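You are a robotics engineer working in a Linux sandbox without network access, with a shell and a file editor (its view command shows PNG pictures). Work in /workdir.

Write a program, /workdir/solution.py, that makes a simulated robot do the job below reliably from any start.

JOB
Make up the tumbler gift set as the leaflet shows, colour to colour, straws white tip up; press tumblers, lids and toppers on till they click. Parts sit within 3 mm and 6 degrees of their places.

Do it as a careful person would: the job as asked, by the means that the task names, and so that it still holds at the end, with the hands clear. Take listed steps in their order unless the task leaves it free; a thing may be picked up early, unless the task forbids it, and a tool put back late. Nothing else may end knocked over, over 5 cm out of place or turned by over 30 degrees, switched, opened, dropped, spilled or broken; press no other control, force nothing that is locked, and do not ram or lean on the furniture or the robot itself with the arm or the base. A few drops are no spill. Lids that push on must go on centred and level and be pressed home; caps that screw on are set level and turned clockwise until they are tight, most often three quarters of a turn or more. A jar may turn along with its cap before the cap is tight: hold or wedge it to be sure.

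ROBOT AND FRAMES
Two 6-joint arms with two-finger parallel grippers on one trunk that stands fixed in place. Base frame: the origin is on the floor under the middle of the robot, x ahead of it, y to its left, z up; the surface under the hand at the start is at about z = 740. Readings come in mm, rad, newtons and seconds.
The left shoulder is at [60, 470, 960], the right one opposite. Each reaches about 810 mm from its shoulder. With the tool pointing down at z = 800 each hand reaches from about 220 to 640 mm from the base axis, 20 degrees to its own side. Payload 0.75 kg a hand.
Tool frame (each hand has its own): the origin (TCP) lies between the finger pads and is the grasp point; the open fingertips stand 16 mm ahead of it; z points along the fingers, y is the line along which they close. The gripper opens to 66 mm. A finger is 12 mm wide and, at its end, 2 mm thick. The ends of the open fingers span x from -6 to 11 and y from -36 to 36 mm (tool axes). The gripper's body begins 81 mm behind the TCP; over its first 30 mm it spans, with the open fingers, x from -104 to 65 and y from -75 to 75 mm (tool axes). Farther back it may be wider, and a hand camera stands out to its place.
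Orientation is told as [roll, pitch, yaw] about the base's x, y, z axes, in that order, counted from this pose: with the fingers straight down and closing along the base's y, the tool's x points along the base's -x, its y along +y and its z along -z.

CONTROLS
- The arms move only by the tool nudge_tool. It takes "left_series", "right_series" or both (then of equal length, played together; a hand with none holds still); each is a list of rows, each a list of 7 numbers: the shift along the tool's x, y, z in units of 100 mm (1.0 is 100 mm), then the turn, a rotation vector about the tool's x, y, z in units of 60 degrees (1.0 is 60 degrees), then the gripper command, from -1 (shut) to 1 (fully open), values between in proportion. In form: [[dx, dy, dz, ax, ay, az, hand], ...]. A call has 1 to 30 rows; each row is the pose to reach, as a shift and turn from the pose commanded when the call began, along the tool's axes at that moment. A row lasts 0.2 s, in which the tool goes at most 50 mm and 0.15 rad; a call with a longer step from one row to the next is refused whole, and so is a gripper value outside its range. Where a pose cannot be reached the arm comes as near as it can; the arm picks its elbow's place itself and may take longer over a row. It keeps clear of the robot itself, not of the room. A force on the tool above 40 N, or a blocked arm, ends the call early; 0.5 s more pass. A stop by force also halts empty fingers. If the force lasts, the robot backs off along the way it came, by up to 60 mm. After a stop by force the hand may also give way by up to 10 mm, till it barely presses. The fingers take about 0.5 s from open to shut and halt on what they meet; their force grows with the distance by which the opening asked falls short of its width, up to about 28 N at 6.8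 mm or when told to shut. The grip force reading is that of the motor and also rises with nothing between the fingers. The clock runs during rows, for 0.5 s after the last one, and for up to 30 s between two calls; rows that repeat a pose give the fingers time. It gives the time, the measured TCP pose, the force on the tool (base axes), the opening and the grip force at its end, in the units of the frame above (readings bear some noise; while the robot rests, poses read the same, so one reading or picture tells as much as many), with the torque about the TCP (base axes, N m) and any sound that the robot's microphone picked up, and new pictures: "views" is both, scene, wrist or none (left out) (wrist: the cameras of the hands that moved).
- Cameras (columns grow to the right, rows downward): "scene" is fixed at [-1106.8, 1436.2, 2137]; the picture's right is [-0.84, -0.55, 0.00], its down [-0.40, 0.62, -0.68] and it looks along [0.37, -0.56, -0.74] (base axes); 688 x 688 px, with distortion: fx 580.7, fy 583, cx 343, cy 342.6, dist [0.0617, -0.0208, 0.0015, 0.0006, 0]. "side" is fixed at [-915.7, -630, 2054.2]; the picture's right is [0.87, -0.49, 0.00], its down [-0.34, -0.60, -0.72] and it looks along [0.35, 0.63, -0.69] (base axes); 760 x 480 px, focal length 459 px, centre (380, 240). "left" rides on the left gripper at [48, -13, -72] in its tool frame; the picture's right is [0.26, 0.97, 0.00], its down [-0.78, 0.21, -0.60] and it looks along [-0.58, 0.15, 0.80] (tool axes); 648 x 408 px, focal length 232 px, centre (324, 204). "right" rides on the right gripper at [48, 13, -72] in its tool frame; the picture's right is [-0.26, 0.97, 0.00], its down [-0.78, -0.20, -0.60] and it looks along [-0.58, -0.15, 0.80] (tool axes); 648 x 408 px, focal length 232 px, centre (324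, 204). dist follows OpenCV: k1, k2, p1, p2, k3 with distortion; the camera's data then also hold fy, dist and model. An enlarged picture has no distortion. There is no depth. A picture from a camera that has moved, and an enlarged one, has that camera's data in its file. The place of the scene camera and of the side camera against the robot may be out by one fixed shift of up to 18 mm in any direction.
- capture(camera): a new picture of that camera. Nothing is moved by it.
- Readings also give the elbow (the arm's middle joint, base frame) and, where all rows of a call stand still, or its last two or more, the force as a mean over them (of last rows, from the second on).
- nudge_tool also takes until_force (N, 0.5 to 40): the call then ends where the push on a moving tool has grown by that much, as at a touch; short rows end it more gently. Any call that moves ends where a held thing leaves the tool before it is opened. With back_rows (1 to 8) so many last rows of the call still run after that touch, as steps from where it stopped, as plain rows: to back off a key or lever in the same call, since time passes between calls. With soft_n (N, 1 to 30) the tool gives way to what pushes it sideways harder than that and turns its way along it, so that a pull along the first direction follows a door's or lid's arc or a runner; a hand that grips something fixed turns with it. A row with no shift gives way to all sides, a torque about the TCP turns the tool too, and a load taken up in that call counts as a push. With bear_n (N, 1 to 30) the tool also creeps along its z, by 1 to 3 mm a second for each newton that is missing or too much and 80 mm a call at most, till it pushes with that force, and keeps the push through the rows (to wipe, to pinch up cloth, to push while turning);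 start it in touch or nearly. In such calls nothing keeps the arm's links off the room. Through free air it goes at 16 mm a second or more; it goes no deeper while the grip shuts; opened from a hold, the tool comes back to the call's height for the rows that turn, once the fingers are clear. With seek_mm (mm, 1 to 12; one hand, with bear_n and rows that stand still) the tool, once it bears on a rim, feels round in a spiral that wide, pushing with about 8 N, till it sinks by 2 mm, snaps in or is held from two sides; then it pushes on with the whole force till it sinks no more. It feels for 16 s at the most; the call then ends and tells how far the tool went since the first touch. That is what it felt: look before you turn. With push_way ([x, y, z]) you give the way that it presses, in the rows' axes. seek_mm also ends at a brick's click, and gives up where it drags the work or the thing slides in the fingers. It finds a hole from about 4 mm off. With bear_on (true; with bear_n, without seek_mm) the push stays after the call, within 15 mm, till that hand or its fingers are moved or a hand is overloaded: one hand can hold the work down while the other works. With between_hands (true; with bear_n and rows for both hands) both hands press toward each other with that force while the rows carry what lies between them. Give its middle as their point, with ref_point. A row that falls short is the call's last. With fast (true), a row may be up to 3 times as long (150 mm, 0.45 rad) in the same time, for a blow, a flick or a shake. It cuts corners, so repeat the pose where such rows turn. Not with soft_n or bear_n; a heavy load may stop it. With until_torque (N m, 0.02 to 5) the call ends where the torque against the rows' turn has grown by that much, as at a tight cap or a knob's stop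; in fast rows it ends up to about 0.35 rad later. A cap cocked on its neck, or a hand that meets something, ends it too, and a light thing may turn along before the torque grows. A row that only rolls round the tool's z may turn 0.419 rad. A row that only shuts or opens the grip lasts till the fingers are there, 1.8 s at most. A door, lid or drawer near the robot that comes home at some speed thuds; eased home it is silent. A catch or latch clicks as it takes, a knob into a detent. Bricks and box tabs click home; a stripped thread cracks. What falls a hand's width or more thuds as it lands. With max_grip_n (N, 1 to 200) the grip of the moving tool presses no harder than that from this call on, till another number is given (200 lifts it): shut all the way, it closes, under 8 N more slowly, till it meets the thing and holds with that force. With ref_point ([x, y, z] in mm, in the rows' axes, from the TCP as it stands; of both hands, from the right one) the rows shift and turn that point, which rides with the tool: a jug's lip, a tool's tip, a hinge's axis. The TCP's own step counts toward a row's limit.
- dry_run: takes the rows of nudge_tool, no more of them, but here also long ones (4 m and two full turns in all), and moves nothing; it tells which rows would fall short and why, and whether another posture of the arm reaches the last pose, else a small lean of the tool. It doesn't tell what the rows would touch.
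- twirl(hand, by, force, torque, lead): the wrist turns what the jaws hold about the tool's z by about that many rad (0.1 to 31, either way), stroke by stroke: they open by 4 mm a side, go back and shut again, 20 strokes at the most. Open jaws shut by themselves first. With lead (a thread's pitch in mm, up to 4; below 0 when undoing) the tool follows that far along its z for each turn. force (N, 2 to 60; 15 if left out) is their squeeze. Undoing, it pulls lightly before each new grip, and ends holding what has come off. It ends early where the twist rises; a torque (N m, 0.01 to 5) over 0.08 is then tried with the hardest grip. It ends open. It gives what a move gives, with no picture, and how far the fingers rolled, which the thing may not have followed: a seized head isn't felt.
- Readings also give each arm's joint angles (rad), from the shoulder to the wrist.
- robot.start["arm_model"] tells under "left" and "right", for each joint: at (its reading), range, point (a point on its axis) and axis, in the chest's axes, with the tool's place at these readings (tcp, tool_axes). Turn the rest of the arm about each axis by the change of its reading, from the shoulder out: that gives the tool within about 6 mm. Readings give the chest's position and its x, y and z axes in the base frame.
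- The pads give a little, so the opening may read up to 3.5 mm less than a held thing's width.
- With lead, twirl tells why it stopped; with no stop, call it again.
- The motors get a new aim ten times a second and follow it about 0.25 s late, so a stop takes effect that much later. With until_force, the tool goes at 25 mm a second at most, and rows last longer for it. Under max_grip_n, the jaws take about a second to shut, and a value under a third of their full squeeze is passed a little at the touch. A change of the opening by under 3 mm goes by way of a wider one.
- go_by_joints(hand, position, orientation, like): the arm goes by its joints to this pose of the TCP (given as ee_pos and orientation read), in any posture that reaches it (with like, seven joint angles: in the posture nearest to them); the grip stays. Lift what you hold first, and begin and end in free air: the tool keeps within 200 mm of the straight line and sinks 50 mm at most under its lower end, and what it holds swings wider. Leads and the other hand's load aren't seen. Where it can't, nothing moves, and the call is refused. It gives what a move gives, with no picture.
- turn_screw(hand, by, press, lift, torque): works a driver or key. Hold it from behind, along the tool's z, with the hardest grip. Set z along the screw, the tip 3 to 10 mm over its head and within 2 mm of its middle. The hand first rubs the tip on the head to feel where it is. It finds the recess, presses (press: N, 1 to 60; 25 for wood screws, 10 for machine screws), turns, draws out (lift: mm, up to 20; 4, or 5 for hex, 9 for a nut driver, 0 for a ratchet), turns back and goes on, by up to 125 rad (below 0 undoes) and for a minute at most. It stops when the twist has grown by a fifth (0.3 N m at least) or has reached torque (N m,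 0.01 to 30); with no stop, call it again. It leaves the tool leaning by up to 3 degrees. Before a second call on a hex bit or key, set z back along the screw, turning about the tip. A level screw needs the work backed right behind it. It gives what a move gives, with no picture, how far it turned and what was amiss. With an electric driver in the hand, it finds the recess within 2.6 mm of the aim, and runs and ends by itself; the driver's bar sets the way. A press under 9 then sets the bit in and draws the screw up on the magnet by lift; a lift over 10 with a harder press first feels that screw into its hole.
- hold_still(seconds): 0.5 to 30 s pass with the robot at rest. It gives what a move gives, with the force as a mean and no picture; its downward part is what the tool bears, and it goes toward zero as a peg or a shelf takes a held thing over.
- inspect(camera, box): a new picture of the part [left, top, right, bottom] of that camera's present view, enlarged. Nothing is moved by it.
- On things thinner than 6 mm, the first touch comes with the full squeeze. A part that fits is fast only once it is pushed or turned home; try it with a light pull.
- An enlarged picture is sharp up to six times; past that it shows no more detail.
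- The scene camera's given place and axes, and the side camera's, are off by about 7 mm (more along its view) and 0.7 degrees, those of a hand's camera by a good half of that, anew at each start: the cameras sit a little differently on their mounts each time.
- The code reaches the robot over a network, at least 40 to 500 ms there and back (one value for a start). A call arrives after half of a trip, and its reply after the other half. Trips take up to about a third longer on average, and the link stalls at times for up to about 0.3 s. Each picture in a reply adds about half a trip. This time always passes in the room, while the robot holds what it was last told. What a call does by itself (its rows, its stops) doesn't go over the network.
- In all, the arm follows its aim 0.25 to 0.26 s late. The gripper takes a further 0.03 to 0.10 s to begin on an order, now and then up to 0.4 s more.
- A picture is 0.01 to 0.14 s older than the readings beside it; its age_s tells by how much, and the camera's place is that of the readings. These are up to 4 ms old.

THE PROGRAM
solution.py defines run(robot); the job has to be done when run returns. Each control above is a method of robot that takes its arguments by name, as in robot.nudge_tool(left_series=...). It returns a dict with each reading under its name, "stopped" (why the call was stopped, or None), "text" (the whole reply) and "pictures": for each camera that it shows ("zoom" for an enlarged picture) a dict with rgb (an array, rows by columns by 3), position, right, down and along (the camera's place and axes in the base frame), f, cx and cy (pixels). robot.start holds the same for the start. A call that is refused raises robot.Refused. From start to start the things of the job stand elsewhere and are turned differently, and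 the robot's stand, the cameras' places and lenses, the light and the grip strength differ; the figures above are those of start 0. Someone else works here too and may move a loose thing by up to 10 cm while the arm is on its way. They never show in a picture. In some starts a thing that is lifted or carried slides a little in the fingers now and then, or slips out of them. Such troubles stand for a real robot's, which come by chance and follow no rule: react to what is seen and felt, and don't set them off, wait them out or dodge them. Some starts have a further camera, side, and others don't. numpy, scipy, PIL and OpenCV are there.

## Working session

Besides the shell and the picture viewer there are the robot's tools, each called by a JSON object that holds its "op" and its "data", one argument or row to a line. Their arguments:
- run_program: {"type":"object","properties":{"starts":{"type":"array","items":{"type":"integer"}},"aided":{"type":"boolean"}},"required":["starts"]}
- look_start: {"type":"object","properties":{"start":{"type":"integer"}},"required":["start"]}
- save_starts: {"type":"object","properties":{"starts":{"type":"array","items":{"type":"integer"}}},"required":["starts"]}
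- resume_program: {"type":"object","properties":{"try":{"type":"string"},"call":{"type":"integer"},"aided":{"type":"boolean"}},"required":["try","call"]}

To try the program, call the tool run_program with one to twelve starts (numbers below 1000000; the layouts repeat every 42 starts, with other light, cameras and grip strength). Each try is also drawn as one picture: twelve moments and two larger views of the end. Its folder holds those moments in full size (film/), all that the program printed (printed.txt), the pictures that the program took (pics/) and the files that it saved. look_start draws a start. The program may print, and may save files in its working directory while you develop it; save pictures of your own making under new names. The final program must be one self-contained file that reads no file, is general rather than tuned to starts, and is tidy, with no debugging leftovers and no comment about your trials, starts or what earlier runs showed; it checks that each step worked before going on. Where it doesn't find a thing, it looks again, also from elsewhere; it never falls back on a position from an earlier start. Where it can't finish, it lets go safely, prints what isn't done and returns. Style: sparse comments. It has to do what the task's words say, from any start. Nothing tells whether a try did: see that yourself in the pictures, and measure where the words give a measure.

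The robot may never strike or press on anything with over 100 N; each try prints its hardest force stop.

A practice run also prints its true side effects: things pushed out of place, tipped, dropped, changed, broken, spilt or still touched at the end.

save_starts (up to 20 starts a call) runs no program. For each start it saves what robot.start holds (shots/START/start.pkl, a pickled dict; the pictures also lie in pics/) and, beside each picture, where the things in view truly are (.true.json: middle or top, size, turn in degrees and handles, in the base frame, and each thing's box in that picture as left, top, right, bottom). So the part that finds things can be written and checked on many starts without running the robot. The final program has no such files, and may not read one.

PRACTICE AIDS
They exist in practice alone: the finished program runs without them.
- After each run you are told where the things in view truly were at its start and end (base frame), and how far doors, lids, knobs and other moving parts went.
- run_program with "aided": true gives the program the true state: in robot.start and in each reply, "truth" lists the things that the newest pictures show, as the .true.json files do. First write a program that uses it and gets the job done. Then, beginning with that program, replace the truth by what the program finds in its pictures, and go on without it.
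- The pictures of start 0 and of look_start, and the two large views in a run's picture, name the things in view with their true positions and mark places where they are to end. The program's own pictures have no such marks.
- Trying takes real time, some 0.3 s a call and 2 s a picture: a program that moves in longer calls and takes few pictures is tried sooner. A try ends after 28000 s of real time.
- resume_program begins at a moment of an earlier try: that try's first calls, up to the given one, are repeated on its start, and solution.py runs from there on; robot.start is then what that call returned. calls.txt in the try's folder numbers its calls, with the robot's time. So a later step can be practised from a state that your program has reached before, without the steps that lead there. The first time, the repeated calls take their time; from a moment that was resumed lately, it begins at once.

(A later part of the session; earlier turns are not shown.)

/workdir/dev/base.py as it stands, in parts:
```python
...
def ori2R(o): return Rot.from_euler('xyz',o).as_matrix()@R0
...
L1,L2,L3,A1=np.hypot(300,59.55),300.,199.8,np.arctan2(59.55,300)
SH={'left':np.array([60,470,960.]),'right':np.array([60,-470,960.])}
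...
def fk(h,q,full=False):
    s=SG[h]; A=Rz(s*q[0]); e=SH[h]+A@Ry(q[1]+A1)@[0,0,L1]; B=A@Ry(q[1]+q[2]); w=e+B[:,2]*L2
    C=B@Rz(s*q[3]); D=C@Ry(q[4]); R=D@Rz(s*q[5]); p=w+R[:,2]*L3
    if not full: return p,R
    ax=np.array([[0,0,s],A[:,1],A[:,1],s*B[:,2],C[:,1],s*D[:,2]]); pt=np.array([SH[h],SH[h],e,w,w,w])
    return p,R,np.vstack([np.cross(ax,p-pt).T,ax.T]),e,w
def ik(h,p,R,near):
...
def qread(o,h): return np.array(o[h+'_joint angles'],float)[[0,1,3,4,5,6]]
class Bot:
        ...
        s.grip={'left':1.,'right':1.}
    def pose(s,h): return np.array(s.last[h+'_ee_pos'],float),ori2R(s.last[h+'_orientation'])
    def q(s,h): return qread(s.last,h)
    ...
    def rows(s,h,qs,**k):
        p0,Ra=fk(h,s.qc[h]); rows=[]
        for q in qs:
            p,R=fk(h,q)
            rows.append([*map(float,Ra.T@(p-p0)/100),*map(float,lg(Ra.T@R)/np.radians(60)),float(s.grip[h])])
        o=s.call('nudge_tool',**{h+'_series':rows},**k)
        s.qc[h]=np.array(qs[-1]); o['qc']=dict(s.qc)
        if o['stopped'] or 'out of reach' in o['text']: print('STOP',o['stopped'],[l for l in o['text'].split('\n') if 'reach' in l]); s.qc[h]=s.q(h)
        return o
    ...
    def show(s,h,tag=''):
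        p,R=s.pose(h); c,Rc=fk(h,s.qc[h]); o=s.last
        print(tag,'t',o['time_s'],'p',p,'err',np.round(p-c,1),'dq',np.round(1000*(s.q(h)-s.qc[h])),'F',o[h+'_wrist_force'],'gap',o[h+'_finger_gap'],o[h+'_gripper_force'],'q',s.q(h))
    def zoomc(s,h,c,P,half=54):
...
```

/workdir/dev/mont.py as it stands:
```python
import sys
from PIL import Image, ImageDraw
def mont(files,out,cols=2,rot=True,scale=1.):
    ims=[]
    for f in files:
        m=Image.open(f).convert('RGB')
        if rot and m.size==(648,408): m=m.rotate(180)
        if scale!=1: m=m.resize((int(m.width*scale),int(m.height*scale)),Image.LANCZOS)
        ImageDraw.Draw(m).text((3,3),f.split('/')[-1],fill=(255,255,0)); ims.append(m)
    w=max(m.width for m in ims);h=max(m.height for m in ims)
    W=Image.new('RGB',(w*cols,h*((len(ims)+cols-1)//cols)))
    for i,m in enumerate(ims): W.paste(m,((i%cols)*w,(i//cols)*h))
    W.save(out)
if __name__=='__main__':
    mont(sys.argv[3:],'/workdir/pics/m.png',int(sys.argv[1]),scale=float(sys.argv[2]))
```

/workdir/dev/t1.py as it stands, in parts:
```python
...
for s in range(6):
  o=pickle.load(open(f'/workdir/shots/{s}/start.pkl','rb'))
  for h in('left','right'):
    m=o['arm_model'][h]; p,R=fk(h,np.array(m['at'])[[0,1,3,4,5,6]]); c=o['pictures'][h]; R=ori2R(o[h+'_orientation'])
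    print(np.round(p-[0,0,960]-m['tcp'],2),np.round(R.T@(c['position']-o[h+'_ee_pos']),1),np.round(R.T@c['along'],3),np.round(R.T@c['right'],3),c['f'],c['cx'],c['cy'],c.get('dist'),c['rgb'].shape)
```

```bash
cd /workdir; cut -c1-150 runs/004_start3/printed.txt; cd runs/004_start3;  python3 ../../dev/mont.py 4 0.7 $(ls pics/*_left.png | sed -n 2,9p) $(ls pics/*_right.png | sed -n 2,9p)
```

```text
park t 3.4 p [ 340.8  468.3 1035. ] err [ 0.8 -1.7 -5. ] dq [ 5. 15.  2.  0. -1.  3.] F [7.4, -2.0, 3.3] gap 66.2 0.0 q [ 0.005 -0.243  1.916  0.     
park t 6.8 p [ 340.9 -468.6 1035.6] err [ 0.9  1.4 -4.4] dq [ 7. 17. -1. -2.  3.  5.] F [6.8, 1.8, 4.4] gap 65.9 0.1 q [ 0.007 -0.241  1.913 -0.002  1
 t 10.2 p [343.8 119.6 927.6] err [-3.4  5.4 -9.1] dq [-2.  9. 16.  3.  7. -5.] F [-5.0, 8.7, -0.8] gap 66.2 0.0 q [ 0.97   0.248  1.723 -0.222  0.969
 t 13.0 p [ 430.2  209.1 1022.9] err [ -2.7   1.3 -12.5] dq [ 1. 11. 24. -1. -7.  8.] F [-7.9, 5.6, -5.1] gap 66.2 0.0 q [ 0.579  0.243  1.382  0.079 
 t 16.6 p [279.5 222.9 957.6] err [ 0.4  1.2 -4.8] dq [ -5.  14.  -3.  13.   4. -11.] F [4.3, -6.0, 0.9] gap 66.2 0.0 q [ 1.134 -0.22   2.285 -0.675  
 t 19.9 p [ 443.6  101.  1034.3] err [  0.1  -0.7 -10.5] dq [  2.  30. -21.  -1.  20.   1.] F [-15.5, 14.9, -8.0] gap 66.2 0.1 q [ 0.768  0.759  0.48 
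 t 22.5 p [385.4 265.3 959.5] err [ -1.2  -0.2 -10. ] dq [ 5. 27. -3. -9.  6.  9.] F [9.3, -4.8, -0.5] gap 66.2 0.0 q [ 0.4   -0.007  1.977  0.387  0.
 t 24.6 p [415.8 157.3 996.9] err [-1.7  3.2 -9.2] dq [-1.  7. 18. -2.  0. -5.] F [-9.8, 7.6, -4.3] gap 66.2 0.1 q [ 0.731  0.309  1.372 -0.023  1.325
 t 27.2 p [451.9 282.9 960.9] err [ -2.    0.1 -10.3] dq [  4.  20.   1. -14.   3.   7.] F [10.0, -2.3, -1.1] gap 66.2 0.0 q [ 0.206  0.084  1.962  0.
 t 29.7 p [400.5  90.9 951.3] err [-3.5  3.5 -8.5] dq [ 1.  4. 25.  0. -0. -6.] F [-10.9, 12.1, -3.5] gap 66.2 0.1 q [ 0.84   0.595  1.058 -0.002  1.5
 t 31.7 p [471.5 196.9 944.3] err [ -1.2   1.2 -14.7] dq [ 2. 28.  1. -8.  4.  7.] F [11.6, -5.6, -0.4] gap 66.2 0.0 q [ 0.475  0.265  1.695  0.393  0
 t 34.7 p [306.5 125.2 978.5] err [  0.5  -0.6 -12. ] dq [-1. 29. -3.  3.  3. -7.] F [4.1, -8.1, -0.4] gap 66.2 0.0 q [ 1.058  0.122  1.721 -0.255  1.
 t 36.6 p [417.  178.6 928.1] err [-6.8  3.8 -8.5] dq [ 4. -2. 32. -3. -6.  6.] F [-9.1, 7.8, -2.1] gap 66.2 0.0 q [ 0.693  0.367  1.513 -0.021  1.203
 t 39.2 p [406.4 190.3 926.2] err [ -2.8  -0.8 -11.5] dq [  6.  26.  -2. -11.   8.  10.] F [9.5, -6.5, -1.1] gap 66.2 0.0 q [ 0.543  0.157  1.918  0.4
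 t 42.7 p [362.6 163.8 979.2] err [-3.4  4.2 -9.1] dq [-4.  3. 25.  7. -4. -7.] F [-6.3, 8.3, -3.1] gap 66.2 0.1 q [ 0.833  0.206  1.58  -0.094  1.271
 t 44.5 p [430.3 101.2 946. ] err [ -4.5   0.8 -10.5] dq [ 4.  9. 18.  1. -2.  6.] F [-11.5, 11.9, -3.0] gap 66.2 0.0 q [ 0.787  0.616  1.037 -0.01   
 t 46.6 p [464.9 180.5 953.3] err [ -1.3  -0.1 -17.4] dq [ 4. 31.  6. -4. -3.  5.] F [12.9, -8.9, 1.1] gap 66.2 0.1 q [ 0.599  0.476  1.251  0.058  1.
 t 49.2 p [283.7 121.9 972.9] err [  1.   -0.4 -10.1] dq [-4. 25. -1.  6. -3. -6.] F [3.2, -9.0, -0.8] gap 66.2 0.1 q [ 1.267  0.058  1.936 -0.714  0.
 t 51.5 p [397.7 204.7 986. ] err [-4.8  2.1 -8.8] dq [ 6.  3. 21. -2. -2.  6.] F [-7.6, 7.0, -2.6] gap 66.2 0.1 q [ 0.744  0.112  1.705 -0.185  1.103
 t 54.1 p [ 445.7  203.9 1034.9] err [-4.1  0.9 -9.7] dq [ 5.  6. 19. -4.  2.  4.] F [-10.6, 5.4, -5.2] gap 66.2 0.0 q [ 0.541  0.225  1.384  0.154  1
 t 56.1 p [313.6 241.6 961.4] err [ 0.4  1.  -8.6] dq [-4. 23.  1.  4. -0. -2.] F [6.9, -4.3, 1.6] gap 66.2 0.1 q [ 0.812 -0.295  2.325 -0.244  0.586 
 t 58.6 p [396.2  77.7 970.6] err [-1.   3.9 -9.7] dq [-2.  9. 15. -2.  4. -7.] F [-10.1, 11.3, -4.3] gap 66.2 0.2 q [ 0.909  0.515  1.134 -0.122  1.4
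 t 61.0 p [394.9 146.6 960.7] err [ -1.2  -0.5 -14. ] dq [ 2. 32. -5. -1.  8.  5.] F [9.2, -9.3, 1.3] gap 66.2 0.1 q [ 0.745  0.342  1.44   0.054  1.2
 t 62.6 p [ 450.9  164.1 1036.1] err [-1.7  0.2 -9.8] dq [ 1. 10. 13.  1.  1. -8.] F [-10.6, 7.8, -5.0] gap 66.2 0.0 q [ 0.644  0.476  0.972  0.049  1
10 t 66.7 p [ 341.5  130.9 1006.5] err [ 0.8  0.1 -7.1] dq [-1. 17. -1.  1.  3.  0.] F [2.7, -3.4, 0.8] gap 66.2 0.0 q [ 0.96   0.028  1.787 -0.227  0
20 t 68.0 p [ 335.3  130.8 1001.4] err [ 1.2  0.2 -3. ] dq [-6.  7. -0.  5. -2. -3.] F [1.7, -0.6, 2.8] gap 66.2 0.0 q [ 0.965  0.028  1.798 -0.213  0
30 t 69.2 p [328.2 131.6 991.5] err [ 0.9  1.1 -3.8] dq [-5.  7.  2.  4.  0. -6.] F [2.8, -1.8, 2.5] gap 66.2 0.1 q [ 0.976  0.038  1.81  -0.204  0.93
20 t 70.5 p [330.4 131.2 992.3] err [ -3.7   0.6 -12.1] dq [ 5. 17. 12.  3.  4.  4.] F [1.5, -2.7, -1.5] gap 66.2 0.0 q [ 0.976  0.038  1.81  -0.215  
10 t 71.7 p [335.5 132.1 996. ] err [ -5.2   1.3 -17.6] dq [ 9. 24. 18. -1.  7. 13.] F [-1.5, -0.3, -5.0] gap 66.2 0.0 q [ 0.97   0.035  1.806 -0.229 
0 t 72.9 p [ 342.3  133.1 1004.6] err [ -5.    1.7 -18.3] dq [ 4. 25. 18.  8.  8. -2.] F [-1.8, -1.3, -4.3] gap 66.2 0.2 q [ 0.955  0.026  1.796 -0.23
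-10 t 74.2 p [ 349.6  133.  1015.6] err [ -4.1   0.8 -16.9] dq [ 7. 23. 17.  2.  4.  6.] F [0.9, -4.0, -2.8] gap 66.2 0.1 q [ 0.948  0.014  1.785 -0.2
-20 t 75.4 p [ 357.2  133.2 1025.3] err [ -2.8  -0.  -16.9] dq [ 3. 24. 15.  5.  2.  6.] F [1.0, -3.4, -3.1] gap 66.2 0.1 q [ 0.934  0.005  1.773 -0.2
-30 t 76.7 p [ 362.3  135.3 1033.4] err [ -3.8   0.8 -18.7] dq [ 4. 24. 18.  8.  8. -2.] F [-1.4, -0.2, -6.0] gap 66.2 0.1 q [ 0.925 -0.005  1.766 -0.
0 t 77.9 p [ 348.9  133.7 1021.6] err [ 1.6  2.3 -1.3] dq [-7.  1.  2.  1.  1. -7.] F [2.0, -1.5, 4.1] gap 66.2 0.1 q [ 0.944  0.002  1.78  -0.237  0.
still t 81.5 p [ 348.1  134.1 1019.4] err [ 0.8  2.7 -3.5] dq [-5.  4.  4.  2.  4. -7.] F [0.0, 1.3, 1.7] gap 66.2 0.1 q [ 0.946  0.005  1.782 -0.236 
still t 85.1 p [ 347.9  134.1 1019. ] err [ 0.6  2.7 -3.9] dq [-5.  4.  4.  2.  6. -7.] F [-0.7, 1.1, 1.5] gap 66.2 0.0 q [ 0.946  0.005  1.782 -0.236
still t 88.7 p [ 347.6  134.  1018.7] err [ 0.3  2.6 -4.2] dq [-5.  4.  6.  2.  6. -7.] F [-0.7, 1.6, 1.2] gap 66.2 0.1 q [ 0.946  0.005  1.784 -0.236
 t 96.5 p [368.3  58.6 940.6] err [ -4.4  -2.2 -13.7] dq [ 4. 14. 11.  2.  9. -6.] F [-7.0, -15.1, -3.1] gap 65.9 0.0 q [ 1.096  0.705  0.953 -0.182  
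 t 98.5 p [423.8   7.  929. ] err [ -1.3  -3.7 -12.9] dq [-0.  9. 21. -7. -4.  6.] F [-6.3, -6.7, 0.6] gap 65.9 0.1 q [ 0.848  0.764  0.864  0.225  1.
 t 100.9 p [318.4  69.5 952.7] err [ -1.2  -0.5 -24.3] dq [ 1. 39.  1.  2.  4. -3.] F [7.6, 18.6, 1.9] gap 65.9 0.1 q [ 1.196  0.644  1.026 -0.243  1.
 t 104.0 p [463.2 -63.  981.2] err [  0.2  -0.1 -20.5] dq [  2.  35.   1. -12.   3.  12.] F [12.2, 9.4, -0.3] gap 65.9 0.1 q [ 0.677  0.403  1.424  0.
 t 105.8 p [410.2 -65.1 924.3] err [  0.   -3.6 -17.3] dq [-4. 29.  3. -7.  3. -0.] F [10.5, 7.1, -2.0] gap 65.9 0.0 q [ 0.764  0.372  1.63   0.417  0
 t 108.3 p [420.9 -26.7 956.3] err [ -0.6  -5.4 -12.5] dq [-4.  6. 28. -1. -6.  7.] F [-11.4, -12.2, -3.0] gap 65.9 0.1 q [ 0.826  0.635  0.998  0.187
 t 109.9 p [436.1 -61.  947. ] err [ -0.4  -0.8 -20.6] dq [-0. 40. -6. -9. 14.  6.] F [10.6, 9.8, -0.4] gap 65.9 0.1 q [ 0.684  0.463  1.407  0.522  0
 t 113.6 p [312.3  65.9 963.7] err [  0.8  -1.2 -22.7] dq [ -3.  37.   3.   5.   3. -10.] F [3.7, 12.9, -0.8] gap 65.9 0.0 q [ 1.246  0.445  1.466 -0.
 t 115.6 p [347.7  15.2 966.2] err [ -4.8  -3.6 -11.9] dq [ 4.  3. 29.  2. -6.  4.] F [-6.4, -11.9, -2.8] gap 65.9 0.1 q [ 1.112  0.471  1.286 -0.26  
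 t 117.5 p [ 414.1   -2.4 1017.6] err [ -1.   -1.6 -12.2] dq [-1. 11. 15.  2.  3.  4.] F [-4.0, -7.4, -1.6] gap 65.9 0.1 q [ 0.965  0.614  0.845 -0.12
 t 119.1 p [391.1  51.1 959.3] err [ -0.9  -2.6 -13.9] dq [-1. 11. 17.  2.  2. -1.] F [-9.5, -18.9, -4.5] gap 65.9 0.0 q [ 1.066  0.82   0.663 -0.194 
 t 121.4 p [358.2  -4.4 941.6] err [ -3.1   0.2 -18.7] dq [ 6. 34. -4.  3. 16. -7.] F [5.1, 10.7, -1.9] gap 65.9 0.1 q [ 1.038  0.33   1.7   -0.26   0
 t 123.2 p [306.5  84.6 977.3] err [ -2.4  -4.1 -14.6] dq [-0.  6. 29.  7. -8. -2.] F [-4.0, -14.6, -2.3] gap 65.9 0.0 q [ 1.269  0.571  1.138 -0.445 
 t 125.6 p [443.5 -20.9 982.6] err [ -1.6  -3.1 -12.3] dq [ 1.  4. 28. -6. -6.  7.] F [-11.6, -13.5, -4.9] gap 65.9 0.0 q [ 0.881  0.716  0.759 -0.051
 t 127.7 p [382.4 -37.8 925.9] err [  0.6  -2.2 -19.1] dq [ -1.  36.  -3. -10.  11.   3.] F [7.4, 10.1, -1.8] gap 65.9 0.2 q [ 0.935  0.367  1.618 -0.
 t 129.5 p [384.  -40.9 928.8] err [ -5.4  -3.2 -12. ] dq [ 5.  7. 21. -5.  0.  8.] F [-8.3, -8.0, -0.6] gap 65.9 0.0 q [ 0.902  0.379  1.571  0.089  
 t 131.8 p [324.2 -40.7 948. ] err [  0.9  -1.8 -16.1] dq [-3. 29.  5.  2. -1. -3.] F [6.6, 10.4, -0.8] gap 65.9 0.0 q [ 1.122  0.307  1.606 -0.342  0
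 t 136.2 p [482.9 -78.7 945.2] err [ -4.2  -2.6 -12.4] dq [  2.  10.  16. -11.   2.  10.] F [-11.4, -7.7, -0.3] gap 65.9 0.1 q [ 0.557  0.564  1.288  
 t 141.1 p [370.3  33.  999.8] err [  0.1  -2.8 -12.3] dq [-3.  9. 20.  6. -1. -6.] F [-6.1, -13.7, -3.2] gap 65.9 0.1 q [ 1.107  0.695  0.766 -0.267 
 t 143.3 p [283.3   7.3 950. ] err [  1.1  -1.5 -17.8] dq [-5. 32.  0. 10.  3. -1.] F [2.8, 12.2, -1.3] gap 65.9 0.1 q [ 1.314  0.387  1.534 -0.632  0
 t 146.2 p [477.3 -60.  948.4] err [ -2.7  -5.  -12.8] dq [-2.  7. 18. -2.  4. -3.] F [-7.7, -7.2, -0.7] gap 65.9 0.2 q [ 0.726  0.511  1.293  0.201  
 t 148.4 p [390.6  24.1 986. ] err [ -1.2  -2.4 -12.3] dq [ -2.  -1.  38.   4. -11.  -7.] F [-12.2, -18.0, -6.0] gap 65.9 0.1 q [0.967 0.794 0.597 0.0
10 t 151.7 p [462.6 -15.3 929.2] err [  1.5  -2.2 -16.4] dq [ -1.  27.   0. -10.   1.   1.] F [7.6, 7.9, 1.2] gap 65.9 0.1 q [ 0.833  0.648  1.1    0.
20 t 152.9 p [454.  -14.1 923.8] err [  1.6  -3.  -11.2] dq [-4. 17.  2. -2.  2. -6.] F [4.1, 3.4, 2.1] gap 65.9 0.1 q [ 0.84   0.648  1.112  0.07   0
30 t 154.1 p [445.6 -12.9 918.2] err [ 2.1 -3.5 -6.4] dq [-6. 10.  1. -3.  4. -7.] F [1.2, 0.6, 3.3] gap 65.9 0.0 q [ 0.848  0.651  1.121  0.079  0.98
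20 t 155.4 p [447.8 -12.3 918.6] err [ -4.6  -1.2 -16.4] dq [ 4. 20. 12.  1.  0.  3.] F [-0.7, 0.1, -0.3] gap 65.9 0.1 q [ 0.848  0.651  1.122  0.073 
10 t 156.6 p [456.  -16.5 921.3] err [ -5.1  -3.4 -24.3] dq [ 2. 30. 15. -1.  8.  1.] F [-4.3, -2.7, -4.3] gap 65.9 0.1 q [ 0.836  0.651  1.115  0.061
0 t 157.8 p [464.9 -18.3 926.8] err [ -4.7  -3.  -29.6] dq [ 2. 35. 20.  4. -1. -1.] F [0.0, 0.1, -4.8] gap 65.9 0.0 q [ 0.826  0.646  1.11   0.056  0
-10 t 159.1 p [472.7 -20.2 936.7] err [ -5.3  -2.4 -30.7] dq [ 3. 40. 14. -0.  9.  2.] F [-0.4, 0.6, -5.6] gap 65.9 0.1 q [ 0.817  0.641  1.094  0.042
-20 t 160.3 p [480.7 -22.7 947.5] err [ -5.5  -2.2 -31. ] dq [ 2. 34. 24.  5.  3. -2.] F [0.7, 1.0, -5.5] gap 65.9 0.1 q [ 0.806  0.625  1.094  0.037 
-30 t 161.6 p [489.7 -24.5 959.9] err [ -4.5  -1.  -29.9] dq [ 4. 37. 13.  2.  8. -3.] F [-0.3, 0.5, -5.7] gap 65.9 0.1 q [ 0.798  0.618  1.073  0.024
0 t 163.0 p [470.3 -18.  947.5] err [ 0.7 -2.7 -8.9] dq [-4.  9. 11. -3. -6. -5.] F [2.9, 3.5, 3.4] gap 65.9 0.1 q [ 0.82   0.62   1.101  0.049  0.948
still t 166.6 p [469.9 -18.2 946.4] err [  0.3  -2.9 -10. ] dq [-4.  9. 13. -3. -6. -5.] F [2.4, 2.5, 1.6] gap 65.9 0.1 q [ 0.82   0.62   1.103  0.049
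still t 170.2 p [469.5 -18.4 945.8] err [ -0.1  -3.1 -10.6] dq [-4.  9. 15. -3. -6. -5.] F [1.3, 1.0, 1.6] gap 65.9 0.0 q [ 0.82   0.62   1.105  0.049
still t 173.8 p [469.2 -18.6 945.1] err [ -0.4  -3.3 -11.3] dq [-2.  9. 15. -3. -6. -5.] F [2.1, 1.7, 1.2] gap 65.9 0.1 q [ 0.822  0.62   1.105  0.049
```

View /workdir/pics/m.png

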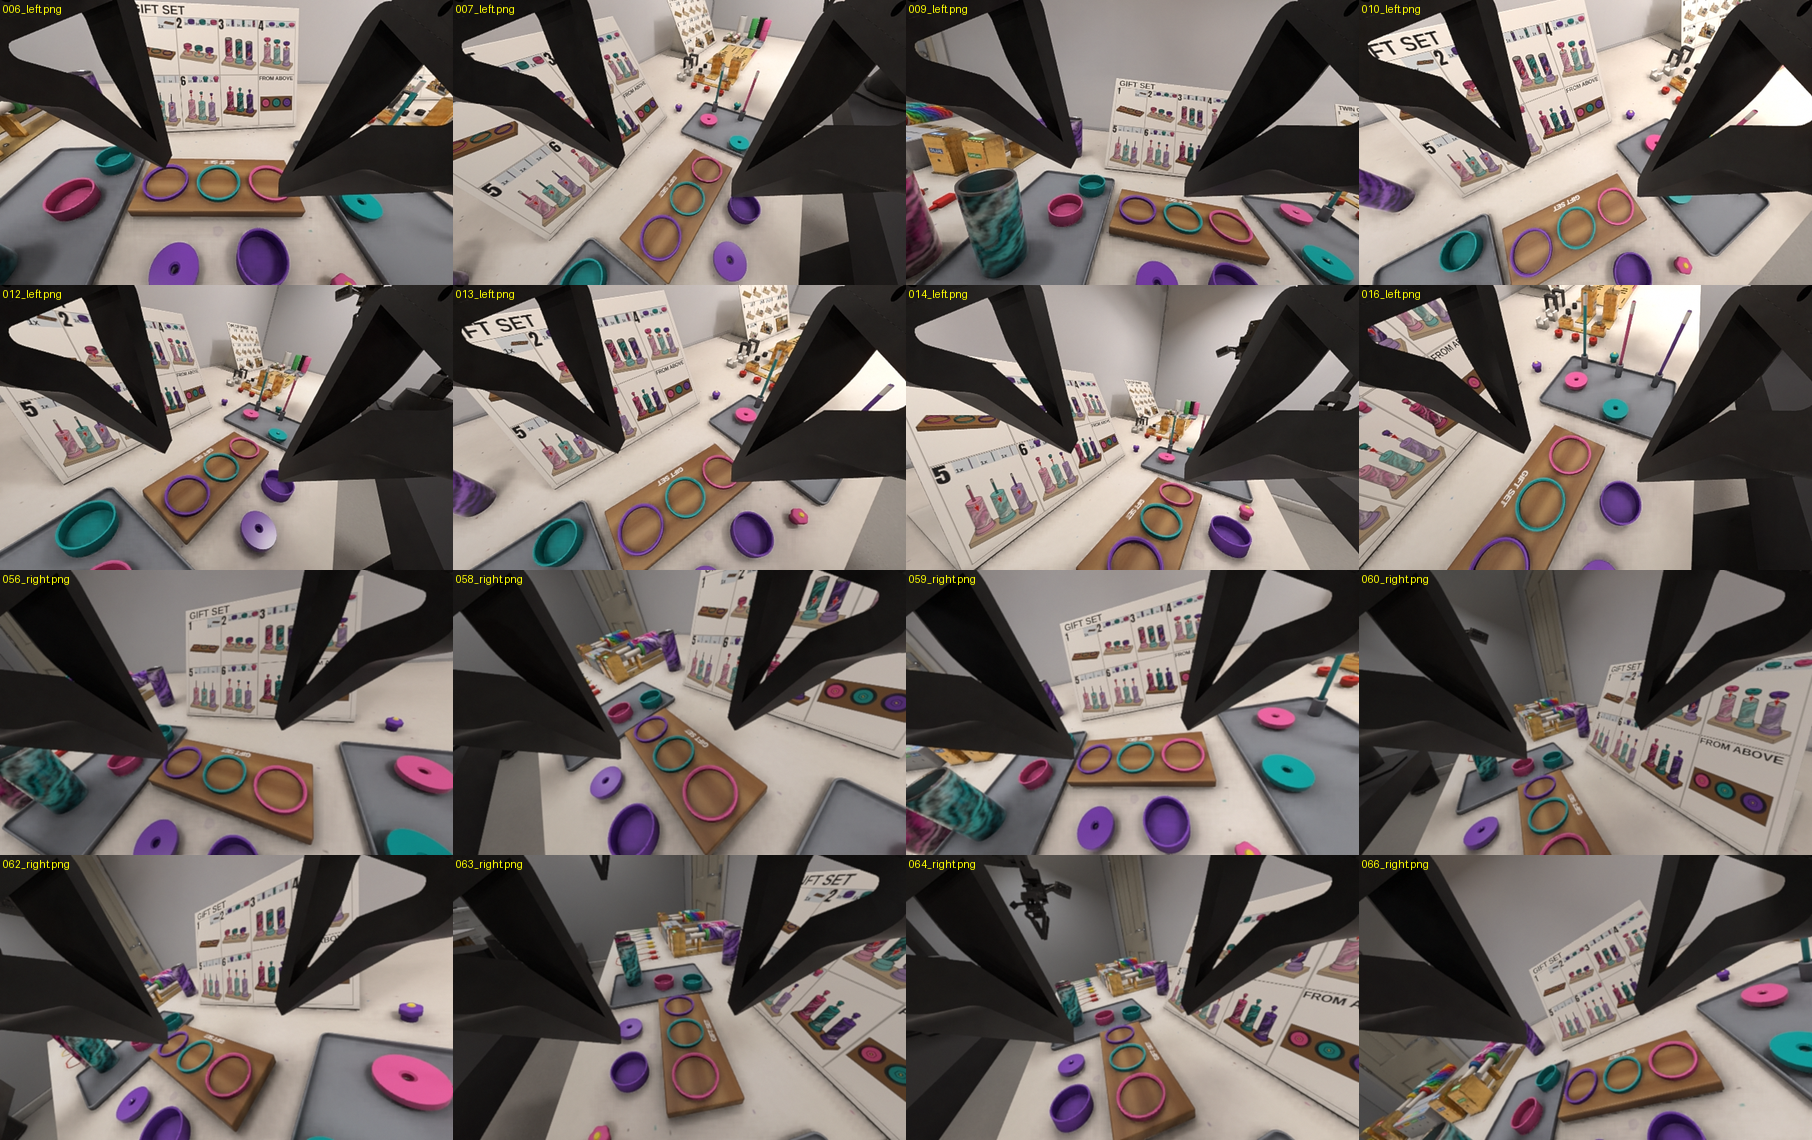

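```bash
cd /workdir/dev; cat > t2.py <<'E'
from base import *
import matplotlib; matplotlib.use('Agg'); import matplotlib.pyplot as plt
fig,ax=plt.subplots(3,6,figsize=(20,11))
for run in ('004_start3','004_start8'):
  L=pickle.load(open(f'/workdir/runs/{run}/log.pkl','rb'))
  for h in SH:
    D=[];prev=None
    for n,k,o in L:
        if n=='nudge_tool' and h+'_series' in k:
            q=ik(h,np.array(o[h+'_ee_pos']),ori2R(o[h+'_orientation']),qread(o,h))
            p,R,J,e,w=fk(h,q,True); J=J.copy(); J[:3]/=1000
            tau=J.T@np.r_[o[h+'_wrist_force'],o[h+'_torque']]
            qc=o['qc'][h]
            rad=lambda x:np.hypot(*(x-SH[h])[:2])
            if prev is not None and np.abs(qc-prev).max()>.05: D.append(np.r_[q-qc,tau,np.sign(qc-prev)*np.minimum(1,np.abs(qc-prev)/.04),np.sin(q[1]+A1),np.sin(q[1]+q[2]),(rad(p)-rad(w))/200])
            prev=qc
    D=np.array(D); print(run,h,len(D))
    for j in range(6):
        X=np.c_[D[:,6+j],np.ones(len(D)),D[:,18:21]] if j in(1,2,4) else np.c_[D[:,6+j],np.ones(len(D))]
        c=np.linalg.lstsq(X,D[:,j]*1000,rcond=None)[0]; r=D[:,j]*1000-X@c
        X2=X.copy(); X2[:,0]=D[:,12+j]; c2=np.linalg.lstsq(X2,D[:,j]*1000,rcond=None)[0]; r2=D[:,j]*1000-X2@c2
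        print(j,np.round(c,1),round(r.std(),1),'|',np.round(c2,1),round(r2.std(),1))
        ax[0,j].plot(D[:,6+j],D[:,j]*1000,'.'); ax[1,j].plot(D[:,12+j],D[:,j]*1000,'.'); ax[2,j].plot(D[:,12+j],D[:,6+j],'.')
plt.tight_layout(); plt.savefig('../pics/m.png',dpi=80)
E
python3 t2.py
```

```text
Traceback (most recent call last):
  File "/workdir/dev/t2.py", line 2, in <module>
    import matplotlib; matplotlib.use('Agg'); import matplotlib.pyplot as plt
    ^^^^^^^^^^^^^^^^^
ModuleNotFoundError: No module named 'matplotlib'
```

```bash
cd /workdir/dev; sed -i '/matplotlib/d;/^fig,ax/d;/ax\[0,j\]/d;/^plt/d' t2.py; python3 t2.py; pip list 2>/dev/null
```

```text
004_start3 left 23
0 [-2.5  1.2] 3.7 | [-3.2  0.6] 2.2
1 [ -9.5  82.9  24.9 -73.6   8.3] 7.5 | [-11.6  13.6  23.1  -7.9   3. ] 5.1
2 [   2.4 -105.6   -9.4  119.    15.9] 8.0 | [ -9.8 -83.6 -11.5  98.2  15.5] 7.7
3 [-18.   -1.6] 3.5 | [-4.  -0.6] 3.9
4 [ -0.3  63.9  11.5 -70.8   1.4] 4.3 | [ -1.1  58.   10.  -63.5  -0.8] 4.3
5 [72.5  1.6] 4.3 | [-6.5  1.3] 3.3
004_start3 right 23
0 [ 0.6 -0.3] 3.0 | [-2.  -0.4] 2.3
1 [  -7.8  151.     1.3 -138.4   19.7] 9.3 | [-14.7 -17.   19.   17.9  21. ] 3.3
2 [  3.2 -30.3   0.8  44.3  -4.6] 4.7 | [-11.5  16.6   0.6  -1.  -10.7] 5.5
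3 [ 0.8 -1.4] 6.0 | [-4.2 -1.8] 4.5
4 [ -1.4  21.2   1.  -26.1  12.5] 4.3 | [ -4.3  20.9  -6.3 -18.2   5.5] 4.0
5 [42.8  1.4] 5.2 | [-4.7  1.9] 4.2
004_start8 left 23
0 [2.1 0.3] 3.4 | [-3.2 -0.3] 1.7
1 [ -6.8  75.   16.1 -63.3  -3.9] 8.1 | [-11.7  18.6  19.3 -11.3   0. ] 3.4
2 [  2.5 -42.4   1.2  50.6   9. ] 6.0 | [-10.  -26.3  -0.3  36.1   8.9] 5.5
3 [-15.6  -0.1] 3.4 | [-4.1  0.9] 3.2
4 [-0.2 -1.   1.2 -1.5 12.6] 4.9 | [ -2.3 -14.7  -1.1  15.6   5.8] 4.6
5 [68.6  0.1] 4.8 | [-6.3 -0.8] 3.4
004_start8 right 23
0 [-0.2 -0.5] 3.2 | [-2.1 -0.6] 2.4
1 [ -6.  108.8  -5.8 -94.9  24.1] 9.0 | [-12.9 -40.   11.8  46.6  19.9] 3.1
2 [  2.3  26.2   6.5 -17.2  -8.2] 4.7 | [ -7.9  46.5   4.4 -36.   -9.2] 4.5
3 [-12.7   1.3] 5.3 | [-3.   0.6] 4.9
4 [ -0.7  12.9   5.  -19.8  13.2] 3.8 | [ -3.   12.9   1.9 -15.2   6.3] 3.3
5 [64.4 -2. ] 4.0 | [-6.7 -2. ] 4.0
```

```bash
cd /workdir/dev; cat > t3.py <<'E'
from base import *
import cv2
H=np.zeros((300,720),np.float32); Hw=H.copy()
for s in range(30):
  o=pickle.load(open(f'/workdir/shots/{s}/start.pkl','rb'))
  for h in SH:
    im=o['pictures'][h]['rgb'].astype(np.float32)
    mx=im.max(2); mn=im.min(2); m=(mx>90)&(mx<245)&(mx-mn<.25*mx)
    g=np.median(im[m]/im[m].mean(1,keepdims=True),0); print(s,h,np.round(g,3),np.percentile(mx,[10,50,90]),round(float(np.std(im[:30,:30]-cv2.GaussianBlur(im,(0,0),1.5)[:30,:30])),2),end=' | ' if h=='left' else '\n')
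    for HH,i in((H,im),(Hw,im/g)):
        a=i[...,0]-(i[...,1]+i[...,2])/2; b=(i[...,1]-i[...,2])*.866; mx=i.max(2)
        hue=np.degrees(np.arctan2(b,a))%360; sat=np.hypot(a,b)/(mx+1); k=mx>45
        np.add.at(HH,(np.clip(sat[k]*300,0,299).astype(int),np.clip(hue[k]*2,0,719).astype(int)),1)
im=np.log1p(np.vstack([H,Hw])); im=cv2.applyColorMap((np.clip(im/8,0,1)*255).astype(np.uint8),cv2.COLORMAP_INFERNO)
for x in range(0,360,30): cv2.putText(im,str(x),(x*2,598),0,.4,(255,255,255))
cv2.imwrite('../pics/m.png',cv2.resize(im,None,fx=1.5,fy=1.5))
E
python3 t3.py
```

```text
0 left [1.063 1.009 0.928] [ 19. 125. 198.] 8.24 | 0 right [1.069 1.01  0.92 ] [ 19. 123. 200.] 5.59
1 left [0.963 1.008 1.029] [ 23. 124. 181.] 0.96 | 1 right [1.033 1.    0.966] [ 17. 113. 191.] 0.7
2 left [0.975 1.011 1.013] [ 24. 143. 214.] 0.97 | 2 right [1.056 1.002 0.942] [ 20. 137. 197.] 2.73
3 left [1.056 0.996 0.945] [ 31. 140. 246.] 0.85 | 3 right [1.056 0.997 0.946] [ 22. 130. 216.] 2.14
4 left [1.076 1.    0.922] [ 27. 130. 231.] 0.69 | 4 right [1.062 1.002 0.935] [ 20. 117. 191.] 4.9
5 left [1.032 1.005 0.962] [ 25. 146. 219.] 5.99 | 5 right [1.065 1.036 0.899] [ 27. 153. 244.] 0.7
6 left [1.065 1.005 0.929] [ 22. 145. 237.] 0.9 | 6 right [1.053 1.014 0.932] [ 20. 132. 209.] 2.17
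7 left [1.009 1.013 0.976] [ 24. 149. 237.] 2.94 | 7 right [1.007 1.005 0.987] [ 17. 125. 191.] 9.74
8 left [1.074 1.004 0.921] [ 22. 117. 217.] 3.1 | 8 right [1.095 0.988 0.915] [ 26. 140. 221.] 0.74
9 left [0.967 1.02  1.011] [ 25. 133. 196.] 10.09 | 9 right [1.051 1.003 0.945] [ 26. 162. 238.] 6.04
10 left [1.072 1.003 0.921] [ 26. 158. 255.] 6.49 | 10 right [1.013 1.019 0.968] [ 21. 139. 204.] 4.55
11 left [1.048 1.007 0.949] [ 33. 164. 255.] 0.86 | 11 right [1.016 1.016 0.966] [ 27. 154. 232.] 7.58
12 left [1.04  1.009 0.95 ] [ 21. 133. 200.] 0.69 | 12 right [1.005 1.012 0.981] [ 20. 120. 192.] 0.7
13 left [1.046 1.007 0.946] [ 23. 131. 235.] 1.26 | 13 right [1.082 0.998 0.92 ] [ 26. 155. 223.] 4.86
14 left [0.988 1.014 0.996] [ 16. 102. 174.] 5.03 | 14 right [1.031 1.019 0.949] [ 16. 106. 159.] 3.4
15 left [1.088 1.004 0.908] [ 21.  98. 189.] 7.75 | 15 right [1.105 1.003 0.891] [ 22. 142. 216.] 0.71
16 left [1.009 1.    0.989] [ 20. 120. 187.] 0.73 | 16 right [1.002 0.998 1.   ] [ 16. 117. 194.] 0.83
17 left [1.003 1.004 0.991] [ 29. 167. 246.] 9.21 | 17 right [1.007 1.006 0.987] [ 30. 168. 243.] 5.88
18 left [1.044 0.995 0.96 ] [ 22. 140. 214.] 10.63 | 18 right [1.034 1.003 0.962] [ 22. 132. 214.] 8.74
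19 left [1.071 1.002 0.926] [ 23. 134. 219.] 0.72 | 19 right [1.069 1.005 0.925] [ 23. 130. 223.] 0.81
20 left [1.018 1.009 0.973] [ 24. 132. 211.] 0.71 | 20 right [0.988 1.011 1.   ] [ 22. 158. 221.] 2.77
21 left [1.058 1.017 0.924] [ 20. 132. 205.] 0.85 | 21 right [1.072 1.007 0.919] [ 23. 144. 214.] 5.37
22 left [1.077 0.993 0.928] [ 28. 143. 251.] 2.83 | 22 right [1.06  0.998 0.94 ] [ 26. 135. 205.] 3.61
23 left [1.071 0.998 0.931] [ 22. 131. 208.] 6.64 | 23 right [1.052 1.002 0.945] [ 14. 113. 173.] 0.85
24 left [1.053 1.006 0.94 ] [ 25. 136. 215.] 10.04 | 24 right [1.013 1.014 0.973] [ 21. 140. 209.] 0.98
25 left [1.002 1.009 0.989] [ 18. 129. 221.] 0.98 | 25 right [1.032 1.002 0.965] [ 26. 143. 209.] 0.97
26 left [1.033 1.008 0.957] [ 32. 167. 248.] 0.77 | 26 right [0.988 1.019 0.992] [ 25. 165. 242.] 0.71
27 left [1.065 1.002 0.932] [ 26. 142. 237.] 5.58 | 27 right [1.074 1.006 0.92 ] [ 19. 121. 173.] 4.26
28 left [1.053 1.002 0.944] [ 19. 112. 197.] 5.89 | 28 right [1.12  1.    0.878] [ 22. 144. 246.] 8.0
29 left [1.043 1.009 0.947] [ 21. 131. 237.] 0.78 | 29 right [1.051 1.    0.949] [ 22. 132. 205.] 4.04
```

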